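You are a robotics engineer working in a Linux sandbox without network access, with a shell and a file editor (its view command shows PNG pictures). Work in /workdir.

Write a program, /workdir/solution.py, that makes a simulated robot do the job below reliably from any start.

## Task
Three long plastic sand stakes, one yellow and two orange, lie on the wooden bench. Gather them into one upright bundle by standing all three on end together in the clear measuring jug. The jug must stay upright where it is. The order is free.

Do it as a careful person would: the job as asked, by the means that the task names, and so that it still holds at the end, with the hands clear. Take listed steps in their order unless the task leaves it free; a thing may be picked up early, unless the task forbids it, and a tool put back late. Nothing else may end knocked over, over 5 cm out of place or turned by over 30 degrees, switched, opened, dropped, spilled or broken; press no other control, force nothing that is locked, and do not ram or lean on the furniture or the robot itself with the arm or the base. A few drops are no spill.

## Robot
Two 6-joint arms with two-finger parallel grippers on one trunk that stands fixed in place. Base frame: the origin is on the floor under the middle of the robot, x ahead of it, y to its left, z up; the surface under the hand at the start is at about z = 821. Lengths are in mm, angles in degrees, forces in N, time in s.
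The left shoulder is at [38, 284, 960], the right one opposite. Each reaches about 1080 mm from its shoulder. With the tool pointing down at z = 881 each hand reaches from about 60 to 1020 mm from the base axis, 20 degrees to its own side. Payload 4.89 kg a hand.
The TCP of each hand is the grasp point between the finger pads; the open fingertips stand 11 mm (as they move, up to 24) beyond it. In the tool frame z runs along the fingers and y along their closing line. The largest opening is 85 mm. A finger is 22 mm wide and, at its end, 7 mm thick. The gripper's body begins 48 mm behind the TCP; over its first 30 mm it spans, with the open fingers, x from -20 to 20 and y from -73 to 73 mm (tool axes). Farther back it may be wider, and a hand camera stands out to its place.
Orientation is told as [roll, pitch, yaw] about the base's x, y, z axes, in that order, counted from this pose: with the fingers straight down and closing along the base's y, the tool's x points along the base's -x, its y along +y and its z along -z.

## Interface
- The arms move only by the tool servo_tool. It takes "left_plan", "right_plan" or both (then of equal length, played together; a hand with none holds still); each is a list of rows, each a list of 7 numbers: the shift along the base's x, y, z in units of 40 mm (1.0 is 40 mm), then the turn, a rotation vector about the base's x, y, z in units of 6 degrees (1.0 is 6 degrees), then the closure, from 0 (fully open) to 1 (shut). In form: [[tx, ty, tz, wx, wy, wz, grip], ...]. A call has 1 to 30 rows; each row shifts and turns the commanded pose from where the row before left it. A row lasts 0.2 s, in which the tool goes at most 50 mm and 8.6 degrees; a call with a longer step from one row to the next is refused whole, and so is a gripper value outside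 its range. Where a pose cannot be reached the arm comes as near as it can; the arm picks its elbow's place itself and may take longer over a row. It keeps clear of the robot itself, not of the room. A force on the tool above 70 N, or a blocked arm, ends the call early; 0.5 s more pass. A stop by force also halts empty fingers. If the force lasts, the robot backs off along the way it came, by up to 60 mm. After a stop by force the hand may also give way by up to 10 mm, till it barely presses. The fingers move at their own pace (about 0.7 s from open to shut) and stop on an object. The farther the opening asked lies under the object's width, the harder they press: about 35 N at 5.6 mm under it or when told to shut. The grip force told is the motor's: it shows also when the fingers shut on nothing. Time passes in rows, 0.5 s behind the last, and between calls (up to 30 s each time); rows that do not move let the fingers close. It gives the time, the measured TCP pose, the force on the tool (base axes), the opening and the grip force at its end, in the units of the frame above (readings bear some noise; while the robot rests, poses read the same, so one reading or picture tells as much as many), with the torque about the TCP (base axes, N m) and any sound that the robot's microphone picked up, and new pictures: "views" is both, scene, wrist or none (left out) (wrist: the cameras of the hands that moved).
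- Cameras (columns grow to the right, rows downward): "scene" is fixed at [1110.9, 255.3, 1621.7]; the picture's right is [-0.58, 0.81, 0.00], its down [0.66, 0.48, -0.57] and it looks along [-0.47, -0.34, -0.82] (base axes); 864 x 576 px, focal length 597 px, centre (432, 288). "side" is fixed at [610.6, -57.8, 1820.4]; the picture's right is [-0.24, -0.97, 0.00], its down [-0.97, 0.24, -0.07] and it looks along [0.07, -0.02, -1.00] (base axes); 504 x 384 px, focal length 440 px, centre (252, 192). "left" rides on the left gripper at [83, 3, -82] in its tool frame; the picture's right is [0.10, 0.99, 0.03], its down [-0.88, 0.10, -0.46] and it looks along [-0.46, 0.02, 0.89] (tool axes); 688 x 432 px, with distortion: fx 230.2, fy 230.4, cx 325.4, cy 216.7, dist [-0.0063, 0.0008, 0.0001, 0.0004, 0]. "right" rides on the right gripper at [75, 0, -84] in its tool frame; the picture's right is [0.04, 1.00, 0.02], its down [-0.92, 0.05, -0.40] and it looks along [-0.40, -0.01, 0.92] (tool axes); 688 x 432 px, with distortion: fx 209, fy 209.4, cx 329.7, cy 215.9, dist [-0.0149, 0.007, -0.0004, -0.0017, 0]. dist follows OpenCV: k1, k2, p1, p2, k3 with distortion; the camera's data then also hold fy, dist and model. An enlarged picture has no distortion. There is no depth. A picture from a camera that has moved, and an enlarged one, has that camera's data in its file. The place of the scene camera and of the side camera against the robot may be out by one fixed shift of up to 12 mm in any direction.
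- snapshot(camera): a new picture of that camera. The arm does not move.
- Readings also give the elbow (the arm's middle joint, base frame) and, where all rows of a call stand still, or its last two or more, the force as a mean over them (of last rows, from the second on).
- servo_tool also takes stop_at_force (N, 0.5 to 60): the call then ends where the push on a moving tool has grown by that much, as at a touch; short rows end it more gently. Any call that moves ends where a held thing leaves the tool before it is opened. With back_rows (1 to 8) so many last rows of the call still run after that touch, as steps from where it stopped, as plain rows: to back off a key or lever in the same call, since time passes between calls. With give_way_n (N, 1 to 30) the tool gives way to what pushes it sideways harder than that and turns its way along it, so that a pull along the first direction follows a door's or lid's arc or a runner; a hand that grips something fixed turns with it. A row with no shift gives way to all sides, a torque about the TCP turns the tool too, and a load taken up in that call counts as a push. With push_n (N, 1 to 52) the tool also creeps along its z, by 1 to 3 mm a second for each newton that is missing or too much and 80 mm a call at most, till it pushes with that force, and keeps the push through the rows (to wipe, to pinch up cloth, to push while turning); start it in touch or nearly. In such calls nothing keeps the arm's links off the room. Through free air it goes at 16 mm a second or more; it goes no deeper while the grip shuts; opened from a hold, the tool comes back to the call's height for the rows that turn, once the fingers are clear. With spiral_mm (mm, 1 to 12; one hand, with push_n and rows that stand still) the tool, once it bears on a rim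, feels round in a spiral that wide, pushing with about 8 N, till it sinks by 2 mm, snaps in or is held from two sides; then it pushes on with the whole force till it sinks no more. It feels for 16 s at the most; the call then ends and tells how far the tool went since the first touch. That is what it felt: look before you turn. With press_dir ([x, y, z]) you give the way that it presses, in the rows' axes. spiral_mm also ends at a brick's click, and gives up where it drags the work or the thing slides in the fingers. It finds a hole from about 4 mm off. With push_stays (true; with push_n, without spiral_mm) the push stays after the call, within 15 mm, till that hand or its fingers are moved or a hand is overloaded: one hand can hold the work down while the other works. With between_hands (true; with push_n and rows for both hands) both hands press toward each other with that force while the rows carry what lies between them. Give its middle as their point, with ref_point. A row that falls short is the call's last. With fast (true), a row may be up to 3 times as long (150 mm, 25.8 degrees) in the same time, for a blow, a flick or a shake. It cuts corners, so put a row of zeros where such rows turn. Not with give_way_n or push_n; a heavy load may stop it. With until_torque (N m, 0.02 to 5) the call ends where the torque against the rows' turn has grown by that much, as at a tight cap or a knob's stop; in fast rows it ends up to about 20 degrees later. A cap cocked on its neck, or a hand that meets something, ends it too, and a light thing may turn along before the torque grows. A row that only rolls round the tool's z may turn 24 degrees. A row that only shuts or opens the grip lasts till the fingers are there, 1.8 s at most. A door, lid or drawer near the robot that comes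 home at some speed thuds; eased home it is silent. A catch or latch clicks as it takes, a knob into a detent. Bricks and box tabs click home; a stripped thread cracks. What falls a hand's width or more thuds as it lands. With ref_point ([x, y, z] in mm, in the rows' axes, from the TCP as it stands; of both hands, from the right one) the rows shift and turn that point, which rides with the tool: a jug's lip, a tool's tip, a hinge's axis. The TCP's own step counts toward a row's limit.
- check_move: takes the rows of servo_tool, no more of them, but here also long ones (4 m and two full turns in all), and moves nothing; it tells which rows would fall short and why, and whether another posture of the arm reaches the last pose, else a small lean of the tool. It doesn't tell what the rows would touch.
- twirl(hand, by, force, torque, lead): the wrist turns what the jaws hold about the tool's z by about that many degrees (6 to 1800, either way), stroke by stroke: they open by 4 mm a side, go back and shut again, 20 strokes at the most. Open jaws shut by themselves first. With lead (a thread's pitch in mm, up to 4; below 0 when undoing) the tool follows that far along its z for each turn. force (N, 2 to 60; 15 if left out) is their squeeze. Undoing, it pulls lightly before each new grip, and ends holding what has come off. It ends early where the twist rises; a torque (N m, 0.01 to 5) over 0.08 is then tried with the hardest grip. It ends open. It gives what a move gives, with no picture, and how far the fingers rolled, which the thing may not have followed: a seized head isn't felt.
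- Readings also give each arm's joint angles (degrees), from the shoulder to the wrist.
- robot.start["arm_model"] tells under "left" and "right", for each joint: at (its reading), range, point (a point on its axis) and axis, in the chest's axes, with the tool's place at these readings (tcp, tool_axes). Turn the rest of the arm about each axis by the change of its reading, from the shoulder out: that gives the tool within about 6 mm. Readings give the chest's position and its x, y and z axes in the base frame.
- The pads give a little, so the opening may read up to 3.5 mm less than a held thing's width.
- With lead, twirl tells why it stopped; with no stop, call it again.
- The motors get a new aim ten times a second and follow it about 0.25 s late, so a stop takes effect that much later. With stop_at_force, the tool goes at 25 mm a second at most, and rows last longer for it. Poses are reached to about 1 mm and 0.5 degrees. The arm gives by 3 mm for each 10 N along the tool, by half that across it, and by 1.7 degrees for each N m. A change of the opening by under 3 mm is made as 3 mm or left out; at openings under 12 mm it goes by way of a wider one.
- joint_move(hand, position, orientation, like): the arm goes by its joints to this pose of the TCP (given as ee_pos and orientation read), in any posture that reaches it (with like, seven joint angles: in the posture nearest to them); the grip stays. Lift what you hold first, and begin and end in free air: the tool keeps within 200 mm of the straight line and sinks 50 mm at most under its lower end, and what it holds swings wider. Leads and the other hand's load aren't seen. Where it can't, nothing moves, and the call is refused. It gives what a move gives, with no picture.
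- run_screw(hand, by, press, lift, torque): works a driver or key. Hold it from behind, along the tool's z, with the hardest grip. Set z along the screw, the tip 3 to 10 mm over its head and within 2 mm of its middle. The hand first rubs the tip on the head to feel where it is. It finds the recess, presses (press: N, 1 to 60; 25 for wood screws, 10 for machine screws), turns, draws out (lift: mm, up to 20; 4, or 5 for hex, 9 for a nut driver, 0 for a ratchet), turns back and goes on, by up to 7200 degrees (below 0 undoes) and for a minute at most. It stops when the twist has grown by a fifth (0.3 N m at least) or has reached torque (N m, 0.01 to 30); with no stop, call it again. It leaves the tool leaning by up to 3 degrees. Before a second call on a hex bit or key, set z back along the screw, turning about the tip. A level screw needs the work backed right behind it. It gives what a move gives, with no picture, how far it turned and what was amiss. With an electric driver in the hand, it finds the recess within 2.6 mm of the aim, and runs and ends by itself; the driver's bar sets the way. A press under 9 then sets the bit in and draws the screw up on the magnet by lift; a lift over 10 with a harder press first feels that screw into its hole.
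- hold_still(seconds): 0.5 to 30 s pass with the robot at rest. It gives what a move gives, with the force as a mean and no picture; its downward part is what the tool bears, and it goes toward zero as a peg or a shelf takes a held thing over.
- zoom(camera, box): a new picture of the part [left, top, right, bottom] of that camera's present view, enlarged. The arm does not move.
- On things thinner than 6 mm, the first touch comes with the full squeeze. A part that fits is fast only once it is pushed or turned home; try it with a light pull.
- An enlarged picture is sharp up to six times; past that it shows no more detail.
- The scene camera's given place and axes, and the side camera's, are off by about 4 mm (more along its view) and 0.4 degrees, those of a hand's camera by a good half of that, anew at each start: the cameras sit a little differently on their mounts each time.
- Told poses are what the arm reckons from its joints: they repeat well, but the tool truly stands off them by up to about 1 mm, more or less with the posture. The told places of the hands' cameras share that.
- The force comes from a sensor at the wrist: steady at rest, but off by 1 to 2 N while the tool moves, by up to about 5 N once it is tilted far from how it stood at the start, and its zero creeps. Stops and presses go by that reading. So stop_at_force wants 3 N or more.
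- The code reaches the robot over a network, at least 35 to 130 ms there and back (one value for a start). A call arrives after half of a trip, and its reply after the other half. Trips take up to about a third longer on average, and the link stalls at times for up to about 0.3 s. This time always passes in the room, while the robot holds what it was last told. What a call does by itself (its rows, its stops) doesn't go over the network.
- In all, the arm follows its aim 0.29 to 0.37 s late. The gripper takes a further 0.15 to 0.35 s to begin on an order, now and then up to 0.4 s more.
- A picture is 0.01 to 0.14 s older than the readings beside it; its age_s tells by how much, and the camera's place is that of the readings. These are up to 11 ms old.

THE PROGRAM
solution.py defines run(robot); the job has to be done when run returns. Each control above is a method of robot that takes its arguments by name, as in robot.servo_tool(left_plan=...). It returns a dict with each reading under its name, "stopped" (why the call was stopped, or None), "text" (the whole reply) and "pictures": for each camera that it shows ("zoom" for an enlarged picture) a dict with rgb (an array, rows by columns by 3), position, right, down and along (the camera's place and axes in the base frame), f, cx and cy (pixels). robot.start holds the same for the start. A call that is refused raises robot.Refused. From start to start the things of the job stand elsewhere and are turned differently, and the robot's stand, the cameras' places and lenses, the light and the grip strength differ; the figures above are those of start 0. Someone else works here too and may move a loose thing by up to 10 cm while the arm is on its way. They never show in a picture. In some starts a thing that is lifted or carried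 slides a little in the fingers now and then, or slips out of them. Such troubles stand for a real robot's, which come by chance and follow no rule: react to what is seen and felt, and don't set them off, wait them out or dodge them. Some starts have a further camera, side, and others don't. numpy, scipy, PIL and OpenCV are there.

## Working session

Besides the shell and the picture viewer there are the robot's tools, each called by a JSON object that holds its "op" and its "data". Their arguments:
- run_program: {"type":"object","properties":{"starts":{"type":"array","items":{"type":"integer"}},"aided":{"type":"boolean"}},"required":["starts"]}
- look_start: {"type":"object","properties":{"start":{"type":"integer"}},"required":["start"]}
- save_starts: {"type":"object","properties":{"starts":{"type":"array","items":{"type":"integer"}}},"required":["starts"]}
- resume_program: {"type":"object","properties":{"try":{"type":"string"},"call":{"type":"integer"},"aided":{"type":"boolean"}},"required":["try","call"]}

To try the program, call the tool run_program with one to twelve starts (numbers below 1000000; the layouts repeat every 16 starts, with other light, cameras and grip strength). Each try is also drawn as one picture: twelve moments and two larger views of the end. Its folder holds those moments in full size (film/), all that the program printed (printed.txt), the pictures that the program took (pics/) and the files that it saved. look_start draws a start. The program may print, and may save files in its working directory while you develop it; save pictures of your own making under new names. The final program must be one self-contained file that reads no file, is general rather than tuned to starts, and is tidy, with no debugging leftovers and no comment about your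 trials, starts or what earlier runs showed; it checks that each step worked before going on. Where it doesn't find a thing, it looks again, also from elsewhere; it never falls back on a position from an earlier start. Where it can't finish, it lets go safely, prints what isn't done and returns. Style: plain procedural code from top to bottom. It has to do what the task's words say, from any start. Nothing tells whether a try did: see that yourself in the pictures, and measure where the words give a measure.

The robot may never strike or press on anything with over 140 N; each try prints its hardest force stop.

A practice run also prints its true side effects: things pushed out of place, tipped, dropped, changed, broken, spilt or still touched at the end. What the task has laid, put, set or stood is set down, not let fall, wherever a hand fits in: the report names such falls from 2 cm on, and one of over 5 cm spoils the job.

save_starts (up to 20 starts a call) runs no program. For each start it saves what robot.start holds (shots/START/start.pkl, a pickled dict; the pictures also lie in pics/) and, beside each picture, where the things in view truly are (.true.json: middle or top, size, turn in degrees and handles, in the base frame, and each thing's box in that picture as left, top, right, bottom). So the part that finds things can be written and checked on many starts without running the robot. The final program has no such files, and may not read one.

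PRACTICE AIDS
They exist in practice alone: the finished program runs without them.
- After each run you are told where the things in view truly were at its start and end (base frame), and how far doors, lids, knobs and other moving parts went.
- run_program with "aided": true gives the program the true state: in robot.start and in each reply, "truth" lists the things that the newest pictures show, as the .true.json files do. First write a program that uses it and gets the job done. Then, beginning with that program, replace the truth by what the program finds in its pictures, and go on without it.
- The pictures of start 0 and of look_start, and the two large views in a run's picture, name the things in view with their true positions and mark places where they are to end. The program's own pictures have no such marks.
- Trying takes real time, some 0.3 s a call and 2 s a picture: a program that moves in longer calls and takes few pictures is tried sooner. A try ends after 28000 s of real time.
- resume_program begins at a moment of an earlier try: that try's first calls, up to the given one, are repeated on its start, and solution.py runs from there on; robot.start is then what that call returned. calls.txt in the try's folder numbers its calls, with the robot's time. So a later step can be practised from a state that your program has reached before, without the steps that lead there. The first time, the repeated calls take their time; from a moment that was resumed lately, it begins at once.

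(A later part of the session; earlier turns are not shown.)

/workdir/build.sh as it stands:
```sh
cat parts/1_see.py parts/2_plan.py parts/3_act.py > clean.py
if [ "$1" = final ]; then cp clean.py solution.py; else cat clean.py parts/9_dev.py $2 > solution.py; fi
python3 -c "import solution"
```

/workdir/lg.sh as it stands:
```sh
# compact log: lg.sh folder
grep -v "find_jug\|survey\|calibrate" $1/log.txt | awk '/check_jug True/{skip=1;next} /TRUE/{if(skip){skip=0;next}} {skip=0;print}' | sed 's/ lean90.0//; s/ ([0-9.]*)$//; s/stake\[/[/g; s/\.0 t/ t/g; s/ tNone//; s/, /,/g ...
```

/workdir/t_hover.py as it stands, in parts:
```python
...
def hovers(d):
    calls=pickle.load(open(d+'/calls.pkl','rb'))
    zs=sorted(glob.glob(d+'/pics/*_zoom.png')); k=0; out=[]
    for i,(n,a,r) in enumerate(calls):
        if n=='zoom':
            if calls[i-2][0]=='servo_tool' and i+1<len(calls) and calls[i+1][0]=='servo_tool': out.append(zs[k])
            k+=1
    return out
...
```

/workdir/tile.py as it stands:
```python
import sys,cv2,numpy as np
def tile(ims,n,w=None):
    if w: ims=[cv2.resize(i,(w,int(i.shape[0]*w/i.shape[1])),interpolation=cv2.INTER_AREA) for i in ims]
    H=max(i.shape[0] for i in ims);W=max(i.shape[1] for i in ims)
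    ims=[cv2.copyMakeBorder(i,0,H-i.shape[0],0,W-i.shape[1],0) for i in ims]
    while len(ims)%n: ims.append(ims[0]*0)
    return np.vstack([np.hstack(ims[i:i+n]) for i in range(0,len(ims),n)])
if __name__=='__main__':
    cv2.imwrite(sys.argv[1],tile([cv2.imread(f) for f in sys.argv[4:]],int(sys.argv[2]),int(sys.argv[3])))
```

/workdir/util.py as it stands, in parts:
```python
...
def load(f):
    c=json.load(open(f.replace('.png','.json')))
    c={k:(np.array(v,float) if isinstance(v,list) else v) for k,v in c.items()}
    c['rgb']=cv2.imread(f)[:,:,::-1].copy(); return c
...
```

```bash
cd /workdir && cp -r parts old/parts_020 && grep -v "fit_lying.*m0.[56]\|span 128" runs/020_start9/log.txt | sed 's/ lean90.0//; s/ ([0-9.]*)$//; s/stake\[/[/g; s/\.0 t/ t/g; s/ tNone//; s/, /,/g' | cut -c1-230 | tail -42; grep -h "survey" runs/020*/log.txt | awk '{print $5,$6}' | tr '\n' '|'
```

```text
[45 63s] measure_hold d[-6.3  0.   5. ] pitch -2.9 gap 3.6 yellow mid[ 840.1  -75.4 1099.1] yaw-1 lean1.3 s0.962 m0.78
     TRUE [841,-77,1097] y1 t91 jug[821,38,828] y9 [817,186,832] y-8 t0 [808,312,832] y97 t0
[49 63s] find_jug [826.3  36.9 821.8] s0.924 str0.47 span 4
[49 63s] plan_release cost 0.2 yaw 0
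[52 77s] feel_down True [813.6,19.5,987.1] F[0.5,1.3,-1.4]
[52 77s] lower_into_jug dz 1.9
     TRUE [835,18,921] y-176 t89 jug[821,38,828] y9 [817,186,832] y-8 t0 [808,312,832] y97 t0
[56 77s] find_jug [826.1  36.9 821.8] s0.923 str0.50 span 4
[66 87s] find_jug [825.   36.6 821.8] s0.926 str0.40 span 4
[66 87s] find_standing yellow mid[835.8  44.2 907. ] yaw-152 lean32.1 s0.962 m0.93
[66 87s] inspect_jug check_jug True yellow mid[835.8  44.2 907. ] yaw-152 lean32.1 s0.962 m0.93
     TRUE [834,43,911] y-157 t59 jug[821,38,828] y9 [817,186,832] y-8 t0 [808,312,832] y97 t0
[66 87s] plan_next left [806.9 315.1  96.7] (-152,0,17) cost 7.8/26.0 
[70 97s] fit_lying orange mid[809.9 312.9 832. ] yaw97 s0.942 m0.98
[72 106s] feel_down True [818.0,250.3,848.2] F[-0.1,0.4,2.0]
[72 106s] fit_lying orange mid[810.  312.8 831.8] yaw97 s0.944 m0.98
[81 119s] measure_hold d[ 1.2  0.  -1.6] pitch 0.4 gap 3.6 orange mid[ 840.4  134.4 1127.7] yaw120 lean1.8 s0.944 m0.79
     TRUE [834,43,911] y-157 t59 jug[821,38,828] y9 [817,186,832] y-8 t0 [839,132,1129] y119 t89
[85 119s] find_jug [821.9  34.3 821.8] s0.928 str0.40 span 4
[85 119s] plan_release cost 18.3 yaw -60
[88 135s] feel_down True [828.9,30.9,983.8] F[0.4,-0.2,1.5]
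[88 135s] lower_into_jug dz -2.0
     TRUE [834,43,911] y-157 t59 jug[821,38,828] y9 [817,186,832] y-8 t0 [838,11,921] y113 t89
[92 135s] find_jug [821.9  33.9 821.8] s0.930 str0.37 span 4
[102 145s] find_jug [825.2  36.9 821.8] s0.923 str0.38 span 4
[102 145s] inspect_jug check_jug True yellow mid[835.8  44.2 907. ] yaw-152 lean32.1 s0.962 m0.93 | orange mid[838.2  15.  919.9] yaw77 lean0.2 s0.944 m0.79
     TRUE [834,43,911] y-157 t59 jug[821,38,828] y9 [817,186,832] y-8 t0 [838,12,921] y132 t90
[102 145s] plan_next left [814.8 186.1 352.2] (-152,180,17) cost 7.4/28.9 
[106 155s] fit_lying orange mid[816.7 185.  831.6] yaw-8 s0.917 m0.98
[108 164s] feel_down True [756.3,193.0,848.2] F[0.1,-0.4,1.5]
[108 164s] fit_lying orange mid[816.3 185.  831.7] yaw-8 s0.925 m0.98
[117 181s] measure_hold d[-2.4  0.   0.6] pitch 0.1 gap 3.6 orange mid[ 809.   191.  1125.6] yaw109 lean1.3 s0.925 m0.82
     TRUE [834,43,911] y-157 t59 jug[821,38,828] y9 [807,190,1127] y109 t89 [838,12,921] y132 t90
[121 181s] find_jug [822.   33.8 821.8] s0.933 str0.39 span 4
[121 181s] plan_release cost 19.3 yaw -60
[124 197s] feel_down True [799.4,77.2,985.2] F[0.1,0.8,1.4]
[124 197s] lower_into_jug dz -0.8
     TRUE [834,43,911] y-157 t59 jug[821,38,828] y9 [808,58,921] y121 t89 [838,12,921] y139 t90
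[128 197s] find_jug [822.1  34.2 821.8] s0.932 str0.34 span 4
[138 211s] find_jug [825.   36.5 821.8] s0.922 str0.37 span 4
[138 211s] inspect_jug check_jug True yellow mid[835.8  44.2 907. ] yaw-152 lean32.1 s0.962 m0.93 | orange mid[838.2  15.  919.9] yaw77 lean0.2 s0.944 m0.79 | orange mid[809.   60.7 919.2] yaw136 lean0.1 s0.925 m0.82
     TRUE [834,43,911] y-157 t59 jug[821,38,828] y9 [807,60,921] y-168 t90 [838,12,921] y132 t90
0.04 629|0.00 648|-0.01 599|-0.11 656|0.05 605|-0.00 618|-0.05 634|0.02 676|0.02 681|0.02 671|-0.03 628|-0.02 636|-0.08 653|
```

```bash
cd /workdir && cat > ends.py <<'E'
# the last close views of the jug of each run: ends.py folders...
import sys,glob,cv2
from tile import tile
ims=[]
for d in sys.argv[1:]:
    for f in sorted(glob.glob(d+'/pics/*_zoom.png'))[-3:-1]:
        i=cv2.imread(f); H,W=i.shape[:2]; i=cv2.resize(i[::-1,::-1][int(H*.1):int(H*.9),W//2-int(H*.27):W//2+int(H*.27)],(160,237),interpolation=cv2.INTER_AREA)
        cv2.putText(i,d.split('start')[1],(2,14),0,.5,(0,0,255),2); ims.append(i)
cv2.imwrite('v/e.png',tile(ims,8))
E
python3 ends.py runs/020_start{8,9,10,11,12,13,14,15}
```

```text
(no output)
```

View /workdir/v/e.png

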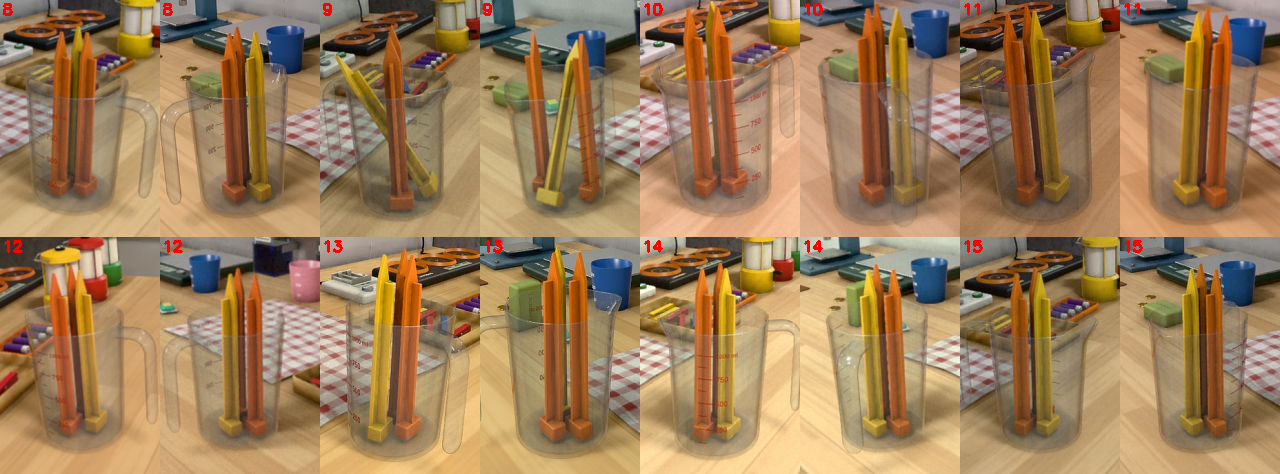

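```bash
cd /workdir
cat > exp6.py <<'E'

def run(robot):
    def show(tag, r):
        t=[t for t in r['truth'] if t['name']=='sand stake' and t['centre'][2]>870]
        print(tag, r['right_ee_pos'], r['right_force'], r['right_finger_gap'], [(x['centre'],x['yaw'],x['tilt']) for x in t])
    show('held', robot.servo_tool(right_plan=[[0]*6+[1]], views='scene'))
    for k in range(6):
        show('open', robot.servo_tool(right_plan=[[0]*6+[1-15.6/85]], views='scene'))
E
sh build.sh x exp6.py; python3 - <<'E'
import pickle
c=pickle.load(open('runs/020_start9/calls.pkl','rb'))
for i in (39,49,50,51,56,57):
    n,a,r=c[i]
    if n=='servo_tool': print(i+1,r['right_ee_pos'],r['right_orientation'],r['right_force'],r['right_finger_gap'],r['right_grasp_force'],r['stopped'])
E
```

```text
40 [816.6, -75.4, 1159.3] [-0.1, -71.7, 0.1] [0.6, 1.1, -3.0] 3.6 75.9 None
50 [814.1, 20.0, 1158.5] [0.3, -69.3, -0.4] [0.5, 0.2, -3.2] 3.6 76.0 None
51 [813.8, 19.6, 997.0] [-0.4, -68.9, 0.7] [-0.4, 0.9, -2.9] 3.6 76.6 None
52 [813.6, 19.5, 987.1] [-0.3, -69.0, 0.7] [0.5, 1.3, -1.4] 3.6 76.3 stopped in row 13 (right hand): the force on the tool changed by as much as was asked; the commanded pose now lies on the row's line, as far along as the tool got
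57 [813.6, 19.4, 987.1] [-0.3, -69.0, 0.7] [0.1, 1.1, -2.3] 16.0 0.7 None
58 [772.6, 19.3, 1018.0] [-0.3, -69.0, 0.7] [0.1, 1.3, -2.7] 16.0 0.5 None
```

{"op": "resume_program", "data": {"try": "020_start9", "call": 56, "aided": true}}

```text
start 9: the program ran to its end; ended at 84 s after 7 calls; force stops 0; side effects: sand stake is still touched; picture: runs/021_start9/film.png
truly, at the start (base frame, mm): sand stake middle [779.0, -346.0, 832.0], turned 95.0 degrees; jug top [821.0, 38.0, 828.0], turned 9.0 degrees; recycling stand middle [-1035.0, -829.0, 331.0], turned -175.0 degrees; sand stake middle [817.0, 186.0, 832.0], turned -8.0 degrees; sand stake middle [808.0, 312.0, 832.0], turned 97.0 degrees; soap bar middle [925.0, 303.0, 838.0], turned -80.0 degrees; wash token middle [926.0, 405.0, 825.0], turned -135.0 degrees; coin middle [957.0, 361.0, 825.0], turned -175.0 degrees; laundry capsule middle [949.0, 230.0, 832.0], turned -105.0 degrees; measuring jug middle [835.0, 40.0, 891.0], turned 9.0 degrees; wash token middle [960.0, 445.0, 825.0], turned -175.0 degrees; token drawer middle [846.0, 203.0, 715.0], slid to 0.0 (shut 0.0, open 335.0); leather tab middle [911.0, 586.0, 825.0], turned -81.0 degrees
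truly, at the end (base frame, mm): sand stake middle [836.0, 18.0, 921.0], turned -176.0 degrees; jug top [821.0, 38.0, 828.0], turned 9.0 degrees; recycling stand middle [-1035.0, -829.0, 331.0], turned -175.0 degrees; sand stake middle [817.0, 186.0, 832.0], turned -8.0 degrees; sand stake middle [808.0, 312.0, 832.0], turned 97.0 degrees; measuring jug middle [835.0, 40.0, 891.0], turned 9.0 degrees; tea towel middle [1048.0, 4.0, 824.0], its own corners [[892.0, 139.0, 825.0], [913.0, -142.0, 825.0], [1195.0, -127.0, 825.0], [1174.0, 154.0, 825.0]], 100% lying open; laundry capsule middle [949.0, 230.0, 832.0], turned -105.0 degrees; clothes peg jaw middle [954.0, -223.0, 837.0], turned to -0.0 degrees (shut 0.0, open 13.0); clothes peg middle [953.0, -218.0, 830.0], turned 101.0 degrees; clothes peg jaw middle [998.0, -200.0, 837.0], turned to -0.0 degrees (shut 0.0, open 13.0); clothes peg middle [1001.0, -204.0, 830.0], turned -50.0 degrees; token drawer middle [846.0, 203.0, 715.0], slid to 0.0 (shut 0.0, open 335.0); battery drawer middle [877.0, -168.0, 715.0], slid to 0.0 (shut 0.0, open 335.0); soap bar middle [925.0, 303.0, 838.0], turned -80.0 degrees; clothes peg jaw middle [990.0, -228.0, 837.0], turned to -0.0 degrees (shut 0.0, open 13.0)
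truly, parts that move: token drawer slides from 0 (shut) to 335 (open) mm: 0 at the start, 0 to 0 on the way, 0 at the end; clothes peg jaw turns from 0 (shut) to 13 (open) degrees: -0 at the start, -0 to -0 on the way, -0 at the end; clothes peg jaw turns from 0 (shut) to 13 (open) degrees: -0 at the start, -0 to -0 on the way, -0 at the end; wind-up lantern crank turns from 0 (shut) to 360 (open) degrees: -0 at the start, -0 to -0 on the way, -0 at the end; yellow wind-up lantern bail turns from 0 (shut) to 90 (open) degrees: -0 at the start, -0 to -0 on the way, -0 at the end; clothes peg jaw turns from 0 (shut) to 13 (open) degrees: -0 at the start, -0 to -0 on the way, -0 at the end; red camp lantern bail turns from 0 (shut) to 90 (open) degrees: -0 at the start, -0 to -0 on the way, -0 at the end; clothes peg jaw turns from 0 (shut) to 13 (open) degrees: -0 at the start, -0 to -0 on the way, -0 at the end
held [813.7, 19.5, 987.3] [0.1, 1.2, -1.9] 3.6 [([835.0, 18.0, 921.0], -176.0, 88)]
open [814.5, 20.0, 987.0] [0.3, 1.0, -2.3] 16.0 [([836.0, 18.0, 921.0], -175.0, 89)]
open [814.6, 20.0, 987.0] [0.2, 0.8, -2.3] 16.0 [([836.0, 18.0, 921.0], -176.0, 89)]
open [814.6, 20.0, 987.1] [0.2, 0.9, -2.5] 16.0 [([836.0, 18.0, 921.0], -176.0, 89)]
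open [814.6, 20.0, 987.1] [0.1, 1.2, -2.2] 16.0 [([836.0, 18.0, 921.0], -176.0, 89)]
open [814.6, 20.0, 987.1] [-0.1, 0.6, -2.7] 16.0 [([836.0, 18.0, 921.0], -176.0, 89)]
open [814.6, 20.0, 987.1] [0.3, 0.9, -2.5] 16.0 [([836.0, 18.0, 921.0], -176.0, 89)]
```

```bash
cd /workdir && cat > exp6.py <<'E'

def run(robot):
    def show(tag, r):
        t=[t for t in r['truth'] if t['name']=='sand stake' and t['centre'][2]>870]
        print(tag, r.get('right_ee_pos'), r.get('right_orientation'), r.get('right_finger_gap'), [(x['centre'],x['yaw'],x['tilt']) for x in t])
    show('now', robot.snapshot(camera='scene'))
    for k in range(6):
        show('look', robot.snapshot(camera='right'))
    show('wait', robot.servo_tool(right_plan=[[0]*6+[1-15.6/85]]*4, views='scene'))
E
sh build.sh x exp6.py; python3 - <<'E'
import pickle,numpy as np
np.set_printoptions(precision=2,suppress=True)
c=pickle.load(open('runs/020_start9/calls.pkl','rb'))
for i in (57,58,59):
    n,a,r=c[i]
    if n=='servo_tool': print(i+1,r['right_ee_pos'],r['right_orientation'],r['right_force'],r['right_finger_gap'],r['stopped'],len(a['right_plan']),np.array(a['right_plan'][0]))
E
```

```text
58 [772.6, 19.3, 1018.0] [-0.3, -69.0, 0.7] [0.1, 1.3, -2.7] 16.0 None 8 [-0.15 -0.    0.11  0.    0.   -0.    0.82]
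59 [772.1, 19.3, 1145.0] [-0.3, -69.0, 0.7] [0.4, 1.8, -2.6] 16.0 None 5 [ 0.    0.    0.88  0.    0.   -0.    0.82]
60 [589.0, -298.3, 1171.0] [0.1, -57.9, 54.8] [-1.2, 3.7, -2.0] 85.1 None 13 [-0.38 -0.66  0.06 -0.75  0.23  0.91  0.  ]
```

{"op": "resume_program", "data": {"try": "020_start9", "call": 58, "aided": true}}

```text
start 9: the program ran to its end; ended at 84 s after 8 calls; force stops 0; side effects: none; picture: runs/022_start9/film.png
truly, at the start (base frame, mm): sand stake middle [779.0, -346.0, 832.0], turned 95.0 degrees; jug top [821.0, 38.0, 828.0], turned 9.0 degrees; recycling stand middle [-1035.0, -829.0, 331.0], turned -175.0 degrees; sand stake middle [817.0, 186.0, 832.0], turned -8.0 degrees; sand stake middle [808.0, 312.0, 832.0], turned 97.0 degrees; soap bar middle [925.0, 303.0, 838.0], turned -80.0 degrees; wash token middle [926.0, 405.0, 825.0], turned -135.0 degrees; coin middle [957.0, 361.0, 825.0], turned -175.0 degrees; laundry capsule middle [949.0, 230.0, 832.0], turned -105.0 degrees; measuring jug middle [835.0, 40.0, 891.0], turned 9.0 degrees; wash token middle [960.0, 445.0, 825.0], turned -175.0 degrees; token drawer middle [846.0, 203.0, 715.0], slid to 0.0 (shut 0.0, open 335.0); leather tab middle [911.0, 586.0, 825.0], turned -81.0 degrees
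truly, at the end (base frame, mm): sand stake middle [834.0, 47.0, 912.0], turned -135.0 degrees; jug top [822.0, 39.0, 828.0], turned 9.0 degrees; recycling stand middle [-1035.0, -829.0, 331.0], turned -175.0 degrees; sand stake middle [817.0, 186.0, 832.0], turned -8.0 degrees; sand stake middle [808.0, 312.0, 832.0], turned 97.0 degrees; measuring jug middle [835.0, 41.0, 891.0], turned 9.0 degrees; laundry capsule middle [949.0, 230.0, 832.0], turned -105.0 degrees; tea towel middle [1048.0, 4.0, 824.0], its own corners [[892.0, 139.0, 825.0], [913.0, -142.0, 825.0], [1195.0, -127.0, 825.0], [1174.0, 154.0, 825.0]], 100% lying open; clothes peg jaw middle [954.0, -223.0, 837.0], turned to -0.0 degrees (shut 0.0, open 13.0); clothes peg middle [953.0, -218.0, 830.0], turned 101.0 degrees; token drawer middle [846.0, 203.0, 715.0], slid to 0.0 (shut 0.0, open 335.0); clothes peg jaw middle [998.0, -200.0, 837.0], turned to -0.0 degrees (shut 0.0, open 13.0); clothes peg middle [1001.0, -204.0, 830.0], turned -50.0 degrees; soap bar middle [925.0, 303.0, 838.0], turned -80.0 degrees; battery drawer middle [877.0, -168.0, 715.0], slid to 0.0 (shut 0.0, open 335.0); clothes peg jaw middle [990.0, -228.0, 837.0], turned to -0.0 degrees (shut 0.0, open 13.0)
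truly, parts that move: token drawer slides from 0 (shut) to 335 (open) mm: 0 at the start, 0 to 0 on the way, 0 at the end; clothes peg jaw turns from 0 (shut) to 13 (open) degrees: -0 at the start, -0 to -0 on the way, -0 at the end; clothes peg jaw turns from 0 (shut) to 13 (open) degrees: -0 at the start, -0 to -0 on the way, -0 at the end; battery drawer slides from 0 (shut) to 335 (open) mm: 0 at the start, 0 to 0 on the way, 0 at the end; clothes peg jaw turns from 0 (shut) to 13 (open) degrees: -0 at the start, -0 to -0 on the way, -0 at the end
now None None None [([796.0, 18.0, 951.0], 9.0, 91)]
look None None None [([796.0, 18.0, 951.0], 9.0, 91)]
look None None None [([796.0, 18.0, 951.0], 9.0, 91)]
look None None None [([796.0, 18.0, 951.0], 9.0, 91)]
look None None None [([796.0, 18.0, 951.0], 9.0, 91)]
look None None None [([796.0, 18.0, 951.0], 10.0, 91)]
look None None None [([796.0, 18.0, 951.0], 10.0, 91)]
wait [772.6, 19.4, 1017.9] [-0.3, -69.0, 0.7] 16.0 [([834.0, 47.0, 912.0], -135.0, 60)]
```

```bash
cd /workdir && cat build.sh && wc -l parts/* && cat parts/1_see.py
```

```text
cat parts/1_see.py parts/2_plan.py parts/3_act.py > clean.py
if [ "$1" = final ]; then cp clean.py solution.py; else cat clean.py parts/9_dev.py $2 > solution.py; fi
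python3 -c "import solution"
  437 parts/1_see.py
  357 parts/2_plan.py
  392 parts/3_act.py
   53 parts/9_dev.py
 1239 total
"""Stand the three sand stakes on end, as one upright bundle, in the clear measuring jug.

Each stake is pinched by its rib near the point, turned upright, and set down on its flat head,
right in front of those that already stand in the jug.
"""
import itertools
from collections import Counter

import cv2
import numpy as np
from scipy import ndimage, optimize, stats
from scipy.spatial.transform import Rotation

HANDS = ("left", "right")
COLOURS = ("yellow", "orange", "orange")
UP = np.array([0.0, 0.0, 1.0])


# ---------------------------------------------------------------- geometry
# A pose is a pair: a point and a matrix whose columns are the axes.

def lattice(xs, ys, zs):
    return np.array(list(itertools.product(xs, ys, zs)), float)


def unit(v):
    return v / np.maximum(np.linalg.norm(v, axis=-1, keepdims=True), 1e-9)


def heading(degrees):
    a = np.radians(degrees)
    return np.stack([np.cos(a), np.sin(a), 0 * a], -1)


def bearing(v):
    return np.degrees(np.arctan2(v[..., 1], v[..., 0]))


def turn(axis, degrees):
    return Rotation.from_rotvec(np.multiply(axis, degrees), degrees=True).as_matrix()


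def placed(pose, points):
    return pose[0] + points @ pose[1].T


def compose(a, b):
    return placed(a, b[0]), a[1] @ b[1]


def inverse(pose):
    return -pose[0] @ pose[1], pose[1].T


def ramp(x, low, high):
    return np.clip((x - low) / (high - low), 0, 1)


def plane_grid(xs, ys, z):
    return np.stack(np.broadcast_arrays(xs[:, None], ys[None, :], z), -1).astype(float)


def climb(score, first, steps):
    """The nearest maximum of score, and its value."""
    first, steps = np.asarray(first, float), np.asarray(steps, float)
    x = np.zeros(len(first))
    for size in (1.0, -0.5):
        simplex = np.vstack([x, x + size * np.eye(len(x))])
        found = optimize.minimize(lambda d: -score(first + d * steps), x, method="Nelder-Mead",
                                  options={"initial_simplex": simplex, "xatol": 0.05, "fatol": 1, "maxfev": 250})
        x = found.x
    return first + x * steps, -found.fun


# The shapes at nominal size; their real size is measured. A stake's origin is the middle of
# its head, with x away from its point and z on the side of its rib.
STAKE_PARTS = (lattice((-7.5, 7.5), (-14, 14), (-8.5, 8.5)),
               np.vstack([lattice((-7.5, -168), (-10, 10), (-8.5, -4.5)), lattice([-192.5], [0], (-8.5, -4.5))]),
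               lattice((-7.5, -162), (-2, 2), (-4.5, 5.5)))
STAKE_SOLE, STAKE_MIDDLE, STAKE_POINT = lattice((7.5, -92.5, -192.5), [0], [0])
JUG_HEIGHT, JUG_FOOT, JUG_RIM, JUG_WALL, JUG_FLOOR, JUG_HANDLE = 145.0, 50.5, 59.5, 3.0, 4.0, 97.0


# ---------------------------------------------------------------- pictures

MAP_STEP = 2.5
MAP_X, MAP_Y = np.arange(520, 1140, MAP_STEP), np.arange(-800, 800, MAP_STEP)


def project(view, points):
    d = np.asarray(points, float) - view["position"]
    depth = np.maximum(d @ view["along"], 5.0)
    x, y = d @ view["right"] / depth, d @ view["down"] / depth
    if view.get("dist") is not None:
        k1, k2, p1, p2, k3 = view["dist"]
        r2 = np.minimum(x * x + y * y, 3.0)
        gain = 1 + r2 * (k1 + r2 * (k2 + r2 * k3)) + 2 * np.clip(p1 * y + p2 * x, -0.02, 0.02)
        x, y = x * gain + p2 * r2, y * gain + p1 * r2
    return np.stack([view["cx"] + view["f"] * x, view["cy"] + view.get("fy", view["f"]) * y], -1)


def sample(image, pixels):
    """The image at these pixels; zero outside it."""
    spots = pixels.reshape(-1, pixels.shape[-2], 2).astype(np.float32)
    parts = [cv2.remap(image, spots[i:i + 30000], None, cv2.INTER_LINEAR) for i in range(0, len(spots), 30000)]
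    return np.concatenate(parts).reshape(pixels.shape[:-1] + image.shape[2:])


def pixels_per_mm(view, point):
    return view["f"] / max((point - view["position"]) @ view["along"], 50.0)


def analyse(picture, wood_points):
    """The picture with maps of what each pixel shows, judged against the colour of the bench."""
    view = dict(picture)
    smooth = cv2.GaussianBlur(np.asarray(picture["rgb"], np.float32), (0, 0), 0.8)
    logs = np.log(smooth + 12)
    hue = logs[..., :2] - logs[..., 1:]
    lit = ramp(smooth.max(-1), 45, 75)
    pixels = project(view, wood_points)
    tones = sample(hue, pixels)[sample(lit, pixels) > 0.99]
    tones = tones[(tones[:, 0] > -0.05) & (tones[:, 1] > 0.05) & (tones[:, 1] < 0.65)]
    wood = np.median(tones, axis=0) if len(tones) >= 20 else np.float32([0.18, 0.28])
    red, gold = hue[..., 0] - wood[0], hue[..., 1] - wood[1]
    view["lit"] = lit
    view["hue"] = np.dstack([np.clip(red, -0.3, 0.4), np.clip(gold, -0.4, 0.6)])
    view["orange"] = lit * ramp(red, 0.12, 0.28) * ramp(gold - np.maximum(red - 0.35, 0), -0.15, 0.05)
    view["yellow"] = lit * ramp(gold - 1.5 * np.maximum(red, 0), 0.16, 0.42) * ramp(abs(red - 0.02), 0.2, 0.13)
    view["wood"] = lit * ramp(abs(red), 0.14, 0.09) * ramp(abs(gold - red - 0.02), 0.17, 0.11)
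    view["warmth"] = red + gold + 0.35 * logs[..., 0]
    return view


def through_glare(view):
    """The view with colour maps that also take in faint tints: glare leaves a stake nearly the colour of the wood."""
    red, gold = view["hue"][..., 0], view["hue"][..., 1]
    tint = cv2.GaussianBlur(red - 0.45 * gold, (0, 0), 1.0)
    wood_nearby = cv2.blur(view["wood"], (181, 181))
    tint -= cv2.blur(tint * view["wood"], (181, 181)) / (wood_nearby + 0.02)
    pale = view["lit"] * ramp(wood_nearby, 0.15, 0.3)
    orange = pale * ramp(tint, 0.05, 0.11) * ramp(abs(red - 0.17), 0.21, 0.17)
    yellow = pale * ramp(-tint - 0.25 * np.maximum(gold, 0), 0.02, 0.04) * ramp(red, -0.16, -0.12)
    return dict(view, orange=np.maximum(view["orange"], orange), yellow=np.maximum(view["yellow"], yellow))


def agreement(views, others, grid):
    """How alike the colours are that two sets of views see at the same points."""
    looks = {}
    for view in views + others:
        if id(view) not in looks:
            pixels = project(view, grid)
            looks[id(view)] = sample(view["hue"], pixels), sample(view["lit"], pixels)[..., None]
    alike = total = 1e-6
    for a, b in itertools.product(views, others):
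        if a is not b:
            (hue_a, lit_a), (hue_b, lit_b) = looks[id(a)], looks[id(b)]
            alike += np.sum(lit_a * lit_b * hue_a * hue_b)
            total += np.sum(lit_a * lit_b * (hue_a ** 2 + hue_b ** 2)) / 2
    return alike / total


def find_bench_height(views, low, high):
    """The height of the plane in which the hand cameras' pictures coincide."""
    xs, ys = np.arange(600, 1000, 4.0), np.arange(-550, 600, 4.0)

    def best(heights):
        return max(heights, key=lambda z: agreement(views, views, plane_grid(xs, ys, z + 6)))
    return best(best(np.arange(low, high, 8.0)) + np.arange(-7.0, 8.0))


def find_camera_shift(view, hand_views, bench):
    """The shift of a fixed camera that brings its picture into line with the hand cameras'."""
    grid = plane_grid(np.arange(600, 1000, 4.0), np.arange(-550, 600, 4.0), bench + 6)

    def score(shift):
        return agreement([dict(view, position=view["position"] + shift)], hand_views, grid) - 2e-5 * shift @ shift
    return climb(score, max(lattice((-12, 0, 12), (-12, 0, 12), [0]), key=score), (5, 5, 5))[0]


def find_mount_shift(picture, tool):
    """How far a hand's camera sits off its told place, in the tool's frame, by the outline of the open fingers."""
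    corners = np.array([(-10.3, 43.2, -18), (-10.3, 43.2, 9.7), (10.3, 43.2, 9.7), (10.3, 49.5, 9.7), (10.3, 49.5, 2)])
    edges = np.linspace(corners[:-1], corners[1:], 12)[1:-1]
    edges = np.hstack([edges, edges[::-1] * (1, -1, 1)])
    image = cv2.GaussianBlur(np.sqrt(np.asarray(picture["rgb"], np.float32)[..., 0]), (0, 0), 0.8)

    def contrast(shift):
        pixels = project(picture, placed(tool, edges - shift))
        outward = 1.5 * unit(pixels[-1] - pixels[0])[:, ::-1] * (1, -1)
        return np.mean(sample(image, pixels + outward) - sample(image, pixels - outward))
    shift, strength = climb(contrast, max(lattice(*[np.arange(-6, 7, 2)] * 3), key=contrast), (1, 1, 1))
    return shift if strength > 1.6 else np.zeros(3)


def top_view(views, key, grid):
    """One of the views' maps laid onto a plane, near views counting most."""
    total = weights = 0.0
    for view in views:
        pixels, offset = project(view, grid), view["position"] - grid
        weight = offset[..., 2] / np.sum(offset ** 2, -1) * view["f"]
        total = total + weight * sample(view[key], pixels)
        weights = weights + weight * sample(view["lit"], pixels)
    return (total / (weights + 0.02)).astype(np.float32)


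def find_front_edge(views, bench):
    """The bench's edge on the robot's side, as slope and offset of x over y."""
    wood = cv2.blur(top_view(views, "wood", plane_grid(MAP_X, MAP_Y, bench)), (9, 5))
    middle = abs(MAP_Y) < 500
    return tuple(stats.siegelslopes(MAP_X[np.argmax(wood > 0.5, 0)][middle], MAP_Y[middle]))


# ---------------------------------------------------------------- finding the stakes

def stake_mask(view, pose, size, margin=0.0):
    """The window of the picture that holds a stake, and how much of each pixel in it the stake covers."""
    parts = [part * size + margin * np.sign(part - part.mean(0)) for part in STAKE_PARTS]
    outlines = [project(view, placed(pose, part)) for part in parts]
    corners, limit = np.vstack(outlines), view["lit"].shape[::-1]
    low = np.clip(np.floor(corners.min(0)), 0, limit).astype(int)
    high = np.clip(np.ceil(corners.max(0)) + 1, 0, limit).astype(int)
    window = slice(low[1], high[1]), slice(low[0], high[0])
    if np.any(high <= low):
        return window, np.zeros((high - low)[::-1], np.float32)
    fine = int(np.clip(300 / np.sqrt(np.prod(high - low)), 1, 6))
    mask = np.zeros((high - low)[::-1] * fine, np.uint8)
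    for outline in outlines:
        polygon = np.round((((outline - low + 0.5) * fine) - 0.5) * 8).astype(np.int32)
        cv2.fillConvexPoly(mask, cv2.convexHull(polygon), 255, cv2.LINE_8, 3)
    return window, cv2.resize(mask, tuple(map(int, high - low)), interpolation=cv2.INTER_AREA) / np.float32(255)


def stake_cover(views, colour, pose, size, margin=0.0):
    """Of a stake's outline in each view: the area that has its colour, the area in sight, and the whole."""
    covers = []
    for view in views:
        window, mask = stake_mask(view, pose, size, margin)
        covers.append((np.sum(mask * view[colour][window]), np.sum(mask * view["lit"][window]), mask.sum()))
    return np.array(covers, float).T


def fit_stake(views, colour, model, guesses, steps, stiffness):
    """Vary model(values) -> (pose, size) from each guess till it fits the views. Gives the best values
    and their match: 1 for an outline full of the stake's colour with none of that colour around it."""
    areas = stake_cover(views, colour, *model(guesses[0]))[2] + 200

    def score(values, guess):
        coloured, in_sight, _ = stake_cover(views, colour, *model(values))
        return np.mean((2 * coloured - in_sight) / areas) - np.dot(stiffness, ((values - guess) / steps) ** 2)
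    values = max((climb(lambda v: score(v, guess), guess, steps) for guess in guesses), key=lambda fit: fit[1])[0]
    body, near, far = (stake_cover(views, colour, *model(values), margin) for margin in (0, 5, 14))
    matches = body[0] / (body[1] + 1) - (far[0] - near[0]) / (abs(far[1] - near[1]) + 1)
    visible = body[1] > 0.25 * body[2] + 20
    return values, float(np.median(matches[visible])) if visible.any() else 0.0


def lying_pose(x, y, yaw, floor, size):
    axes = turn(UP, yaw)
    return np.array([x, y, floor + 8.5 * size]) - axes @ STAKE_MIDDLE * size, axes


def bar_candidates(image, grid, size, count):
    """Where the top view shows a bar of a stake's length with nothing of its colour around: (x, y, yaw)."""
    reach = int(125 * size / MAP_STEP)
    offsets = plane_grid(*[np.arange(-reach, reach + 1) * MAP_STEP / size] * 2, 0)
    yaws, scores = np.arange(0, 180, 4), []
    for yaw in yaws:
        along, across = abs(offsets @ heading(yaw)), abs(offsets @ heading(yaw + 90))
        bar = (along < 96) & (across < 8)
        around = (along < 120) & (across < 30) & ((along > 108) | (across > 17))
        scores.append(cv2.filter2D(image, -1, bar / bar.sum() - around / around.sum(), borderType=cv2.BORDER_CONSTANT))
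    best, which = np.max(scores, 0), np.argmax(scores, 0)
    found = []
    while len(found) < count and best.max() > 0.3:
        at = np.unravel_index(best.argmax(), best.shape)
        yaw, away = yaws[which[at]], grid - grid[at]
        found.append((*grid[at][:2], yaw))
        parallel = abs((yaws[which] - yaw + 90) % 180 - 90) < 20
        best[parallel & (abs(away @ heading(yaw)) < 170 * size) & (abs(away @ heading(yaw + 90)) < 20)] = 0
    return found


def fit_lying(views, colour, place, floor, size, sure_of_size=False):
    """The stake that lies at about this place (x, y, yaw), either way round."""
    def model(v):
        return lying_pose(*v[:3], floor + sum(v[4:]), v[3]), v[3]
    count = 5 if len(views) > 1 else 4  # its height shows only in several views
    guesses = [np.array([*place[:2], place[2] + flip, size, 0][:count]) for flip in (0, 180)]
    steps, stiffness = (4, 4, 3, 0.03, 3)[:count], (0, 0, 0, 0.03 if sure_of_size else 0.002, 0.004)[:count]
    values, match = max((fit_stake(maps, colour, model, guesses, steps, stiffness)
                         for maps in (views, list(map(through_glare, views)))), key=lambda fit: fit[1])
    return {"colour": colour, "pose": model(values)[0], "size": values[3], "place": values[:3], "floor": floor, "match": match}


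def same_place(a, b, lengthwise=100):
    offset = (a["place"] - b["place"]) * (1, 1, 0) @ b["pose"][1]
    return abs(offset[0]) < lengthwise and abs(offset[1]) < 12 and abs(a["pose"][1][:, 0] @ b["pose"][1][:, 0]) > 0.97


def find_lying(views, colour, count, bench, size, sure_of_size):
    """Up to count stakes of one colour that lie on the bench, the plainest first."""
    grid = plane_grid(MAP_X, MAP_Y, bench + 6)
    fits = [fit_lying(views, colour, place, bench, size, sure_of_size)
            for place in bar_candidates(top_view(views, colour, grid), grid, size, count + 2)]
    stakes = []
    for fit in sorted(fits, key=lambda fit: -fit["match"]):
        if fit["match"] > 0.55 and abs(fit["size"] / size - 1) < 0.17 and not any(same_place(fit, s) for s in stakes):
            stakes.append(fit)
    return stakes[:count]


def further_lean(views, colour, pose, size, hinge):
    """By how much a stake is turned about the hinge's direction beyond this pose.
    Each view tells that by itself, so it doesn't matter if a camera is a little off its place."""
    middle = placed(pose, STAKE_MIDDLE * size)
    total, weights = 0.0, 0.03
    for view in views:
        def model(v):
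            swing = turn(hinge, v[2])
            return (middle + v[0] * view["right"] + v[1] * view["down"] + swing @ (pose[0] - middle), swing @ pose[1]), size
        values, match = fit_stake([view], colour, model, [np.zeros(3)], (3, 3, 2), (0.0002,) * 3)
        sight = unit(middle - view["position"])
        weight = ramp(match, 0.5, 0.8) * (sight @ hinge) ** 2
        total, weights = total + weight * values[2], weights + weight
    return total / weights


def colour_along(views, colour, lines, hiding=()):
    """For each view, how much of each line shows a colour. What other stakes hide counts for a little."""
    shares = []
    for view in views:
        unseen = np.max([view[other] for other in COLOURS] + [1 - view["lit"]], 0)
        image = np.maximum(ramp(view[colour], 0, 0.5), 0.4 * unseen)
        for stake in hiding:
            window, mask = stake_mask(view, stake["pose"], stake["size"], 3)
            image[window] = np.minimum(image[window], 1 - 0.6 * mask)
        image = cv2.GaussianBlur(image, (0, 0), 2.5 * pixels_per_mm(view, lines[0, 0]))
        shares.append(sample(image, project(view, lines)).mean(-1))
    return np.array(shares)


def still_there(views, stake):
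    """True if no view shows a gap where this stake's upper half should be."""
    line = placed(stake["pose"], np.linspace((-80, 0, -2), (-160, 0, -2), 12) * stake["size"])
    filled = []
    for view in views:
        image = np.max([view[colour] for colour in COLOURS] + [1 - view["lit"]], 0)
        aside = unit(np.cross(line[0] - view["position"], UP))
        filled.append(sample(image, project(view, [line + offset * aside for offset in (-4, 0, 4)])).max(0) > 0.25)
    return np.mean(filled) > 0.8


def find_standing(views, jug, colour, size, others):
    """The likeliest place of one more stake in the jug: a line from its floor through its mouth."""
    disc = lattice(*[np.arange(-60, 61, 6)] * 2, [0])
    feet, mouth = (jug["foot"] + (disc[np.linalg.norm(disc, axis=1) < radius] + height * UP) * jug["size"]
                   for radius, height in ((JUG_FOOT - 8, JUG_FLOOR), (JUG_RIM, JUG_HEIGHT)))
    feet, mouth = np.repeat(feet, len(mouth), 0), np.tile(mouth, (len(feet), 1))
    axes = unit(feet - mouth)
    lines = feet[:, None] - axes[:, None] * np.linspace(8, 180, 14)[:, None] * size
    support = colour_along(views, colour, lines, others).mean(0)
    best = support.argmax()
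    side = unit(np.cross(UP, axes[best]) + (0, 1e-6, 0))
    pose = feet[best] - axes[best] * STAKE_SOLE[0] * size, np.stack([axes[best], side, np.cross(axes[best], side)], -1)
    return {"colour": colour, "pose": pose, "size": size, "match": support[best], "doubt": 5.0}


# ---------------------------------------------------------------- finding the jug

def jug_cues(view, point):
    """Clear plastic dulls what lies behind it, most of all along its edges. Gives, per pixel, the slope
    (2 values) and curvature (3 values) of the picture's warmth, each relative to the contrast nearby."""
    blur = float(np.clip(1.3 * pixels_per_mm(view, point), 1.0, 3.0))
    warmth = cv2.GaussianBlur(view["warmth"], (0, 0), blur)
    dv, du = np.gradient(warmth * blur)
    (duv, duu), dvv = np.gradient(du * blur), np.gradient(dv * blur, axis=0)
    slope = 0.008 + np.sqrt(cv2.GaussianBlur(du ** 2 + dv ** 2, (0, 0), 2 * blur))
    return np.dstack([du, dv]) / slope[..., None], np.dstack([duu, 2 * duv, dvv]) / slope[..., None]


def jug_evidence(view, cues, feet, size):
    """How plainly a view shows the jug's foot, sides and rim, for each of these places."""
    feet = feet.reshape(-1, 1, 3)
    ring = heading(np.arange(0, 360, 360 / (24 if len(feet) > 1 else 96)))
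    sight = view["position"] - feet
    taper = (JUG_RIM - JUG_FOOT) / JUG_HEIGHT
    grazing = (JUG_FOOT * size + taper * sight[..., 2]) / np.linalg.norm(sight[..., :2], axis=-1).clip(1)
    rungs = np.linspace(0.05, 0.95, len(ring) // 3)[:, None]

    def edge(points, tangent, outward):
        pixels = project(view, points)
        along = project(view, points + tangent) - pixels
        normal = unit(along[..., ::-1] * (1, -1))
        normal *= np.sign(np.sum(normal * (project(view, points + outward) - pixels), -1, keepdims=True))
        u, v = normal[..., 0], normal[..., 1]
        slope, bend = sample(cues[0], pixels), sample(cues[1], pixels)
        return slope[..., 0] * u + slope[..., 1] * v, bend[..., 0] * u * u + bend[..., 1] * u * v + bend[..., 2] * v * v
    score = edge(feet + (ring * (JUG_FOOT - 1) + 3 * UP) * size, np.cross(UP, ring), ring)[0].mean(-1)
    score += 2 * edge(feet + (ring * (JUG_RIM - 1.5) + (JUG_HEIGHT - 1) * UP) * size, np.cross(UP, ring), ring)[1].mean(-1)
    for side in (-1, 1):
        out = heading(bearing(sight) + side * np.degrees(np.arccos(np.clip(grazing, -1, 1))))
        wall = out * (JUG_RIM - JUG_FOOT) + JUG_HEIGHT * UP
        score += 0.5 * (grazing[:, 0] < 0.8) * edge(feet + (out * JUG_FOOT + rungs * wall) * size, unit(wall), out)[0].mean(-1)
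    return score / 3


def find_jug(views, middle, spans, size):
    """The likeliest jug within these spans of a point on the bench: its foot, its size and the strength of the evidence."""
    bench = middle[2]
    grid = plane_grid(*(centre + np.arange(-span, span + 1, 4.0) for centre, span in zip(middle, spans)), bench)
    cues = [jug_cues(view, middle + 70 * UP) for view in views]
    votes = sum(ndimage.maximum_filter(jug_evidence(view, cue, grid, size).reshape(grid.shape[:2]), 3)
                for view, cue in zip(views, cues))

    def score(v):
        seen = [jug_evidence(view, cue, np.array([v[0], v[1], bench]), v[2])[0] for view, cue in zip(views, cues)]
        return np.mean(seen) - 5 * (v[2] - size) ** 2
    first = grid[np.unravel_index(votes.argmax(), votes.shape)]
    first = max(lattice(first[0] + np.arange(-6, 7, 3), first[1] + np.arange(-6, 7, 3), size + np.array([-0.02, 0, 0.02])), key=score)
    values, strength = climb(score, first, (3, 3, 0.02))
    return {"foot": np.array([*values[:2], bench]), "size": values[2], "strength": strength}


def find_handle(views, jug):
    """The direction in which the jug's handle stands out."""
    angles = np.arange(0, 360, 3.0)
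    path = np.array([(JUG_HANDLE, z) for z in range(45, 130, 8)] + [(r, 135) for r in range(68, 95, 5)]) * jug["size"]
    points = jug["foot"] + heading(angles)[:, None] * path[:, :1] + path[:, 1:] * UP
    dullness = 0.0
    for view in views:
        aside = unit(np.cross(points - view["position"], np.where(path[:, 1:] < path[-1, 1], UP, heading(angles)[:, None])))
        warmth = cv2.GaussianBlur(view["warmth"], (0, 0), 2.5 * pixels_per_mm(view, jug["foot"]))
        spots = [project(view, points + aside * offset) for offset in (0, -18, 18)]
        on, left, right = (sample(warmth, pixels) for pixels in spots)
        plain = sample(view["wood"], spots[1]) * sample(view["wood"], spots[2])
        dullness = dullness + np.mean(plain * (np.clip(np.minimum(left, right) - on, 0, 0.08) - 0.025), -1)
    return angles[ndimage.gaussian_filter1d(dullness, 1, mode="wrap").argmax()]
```

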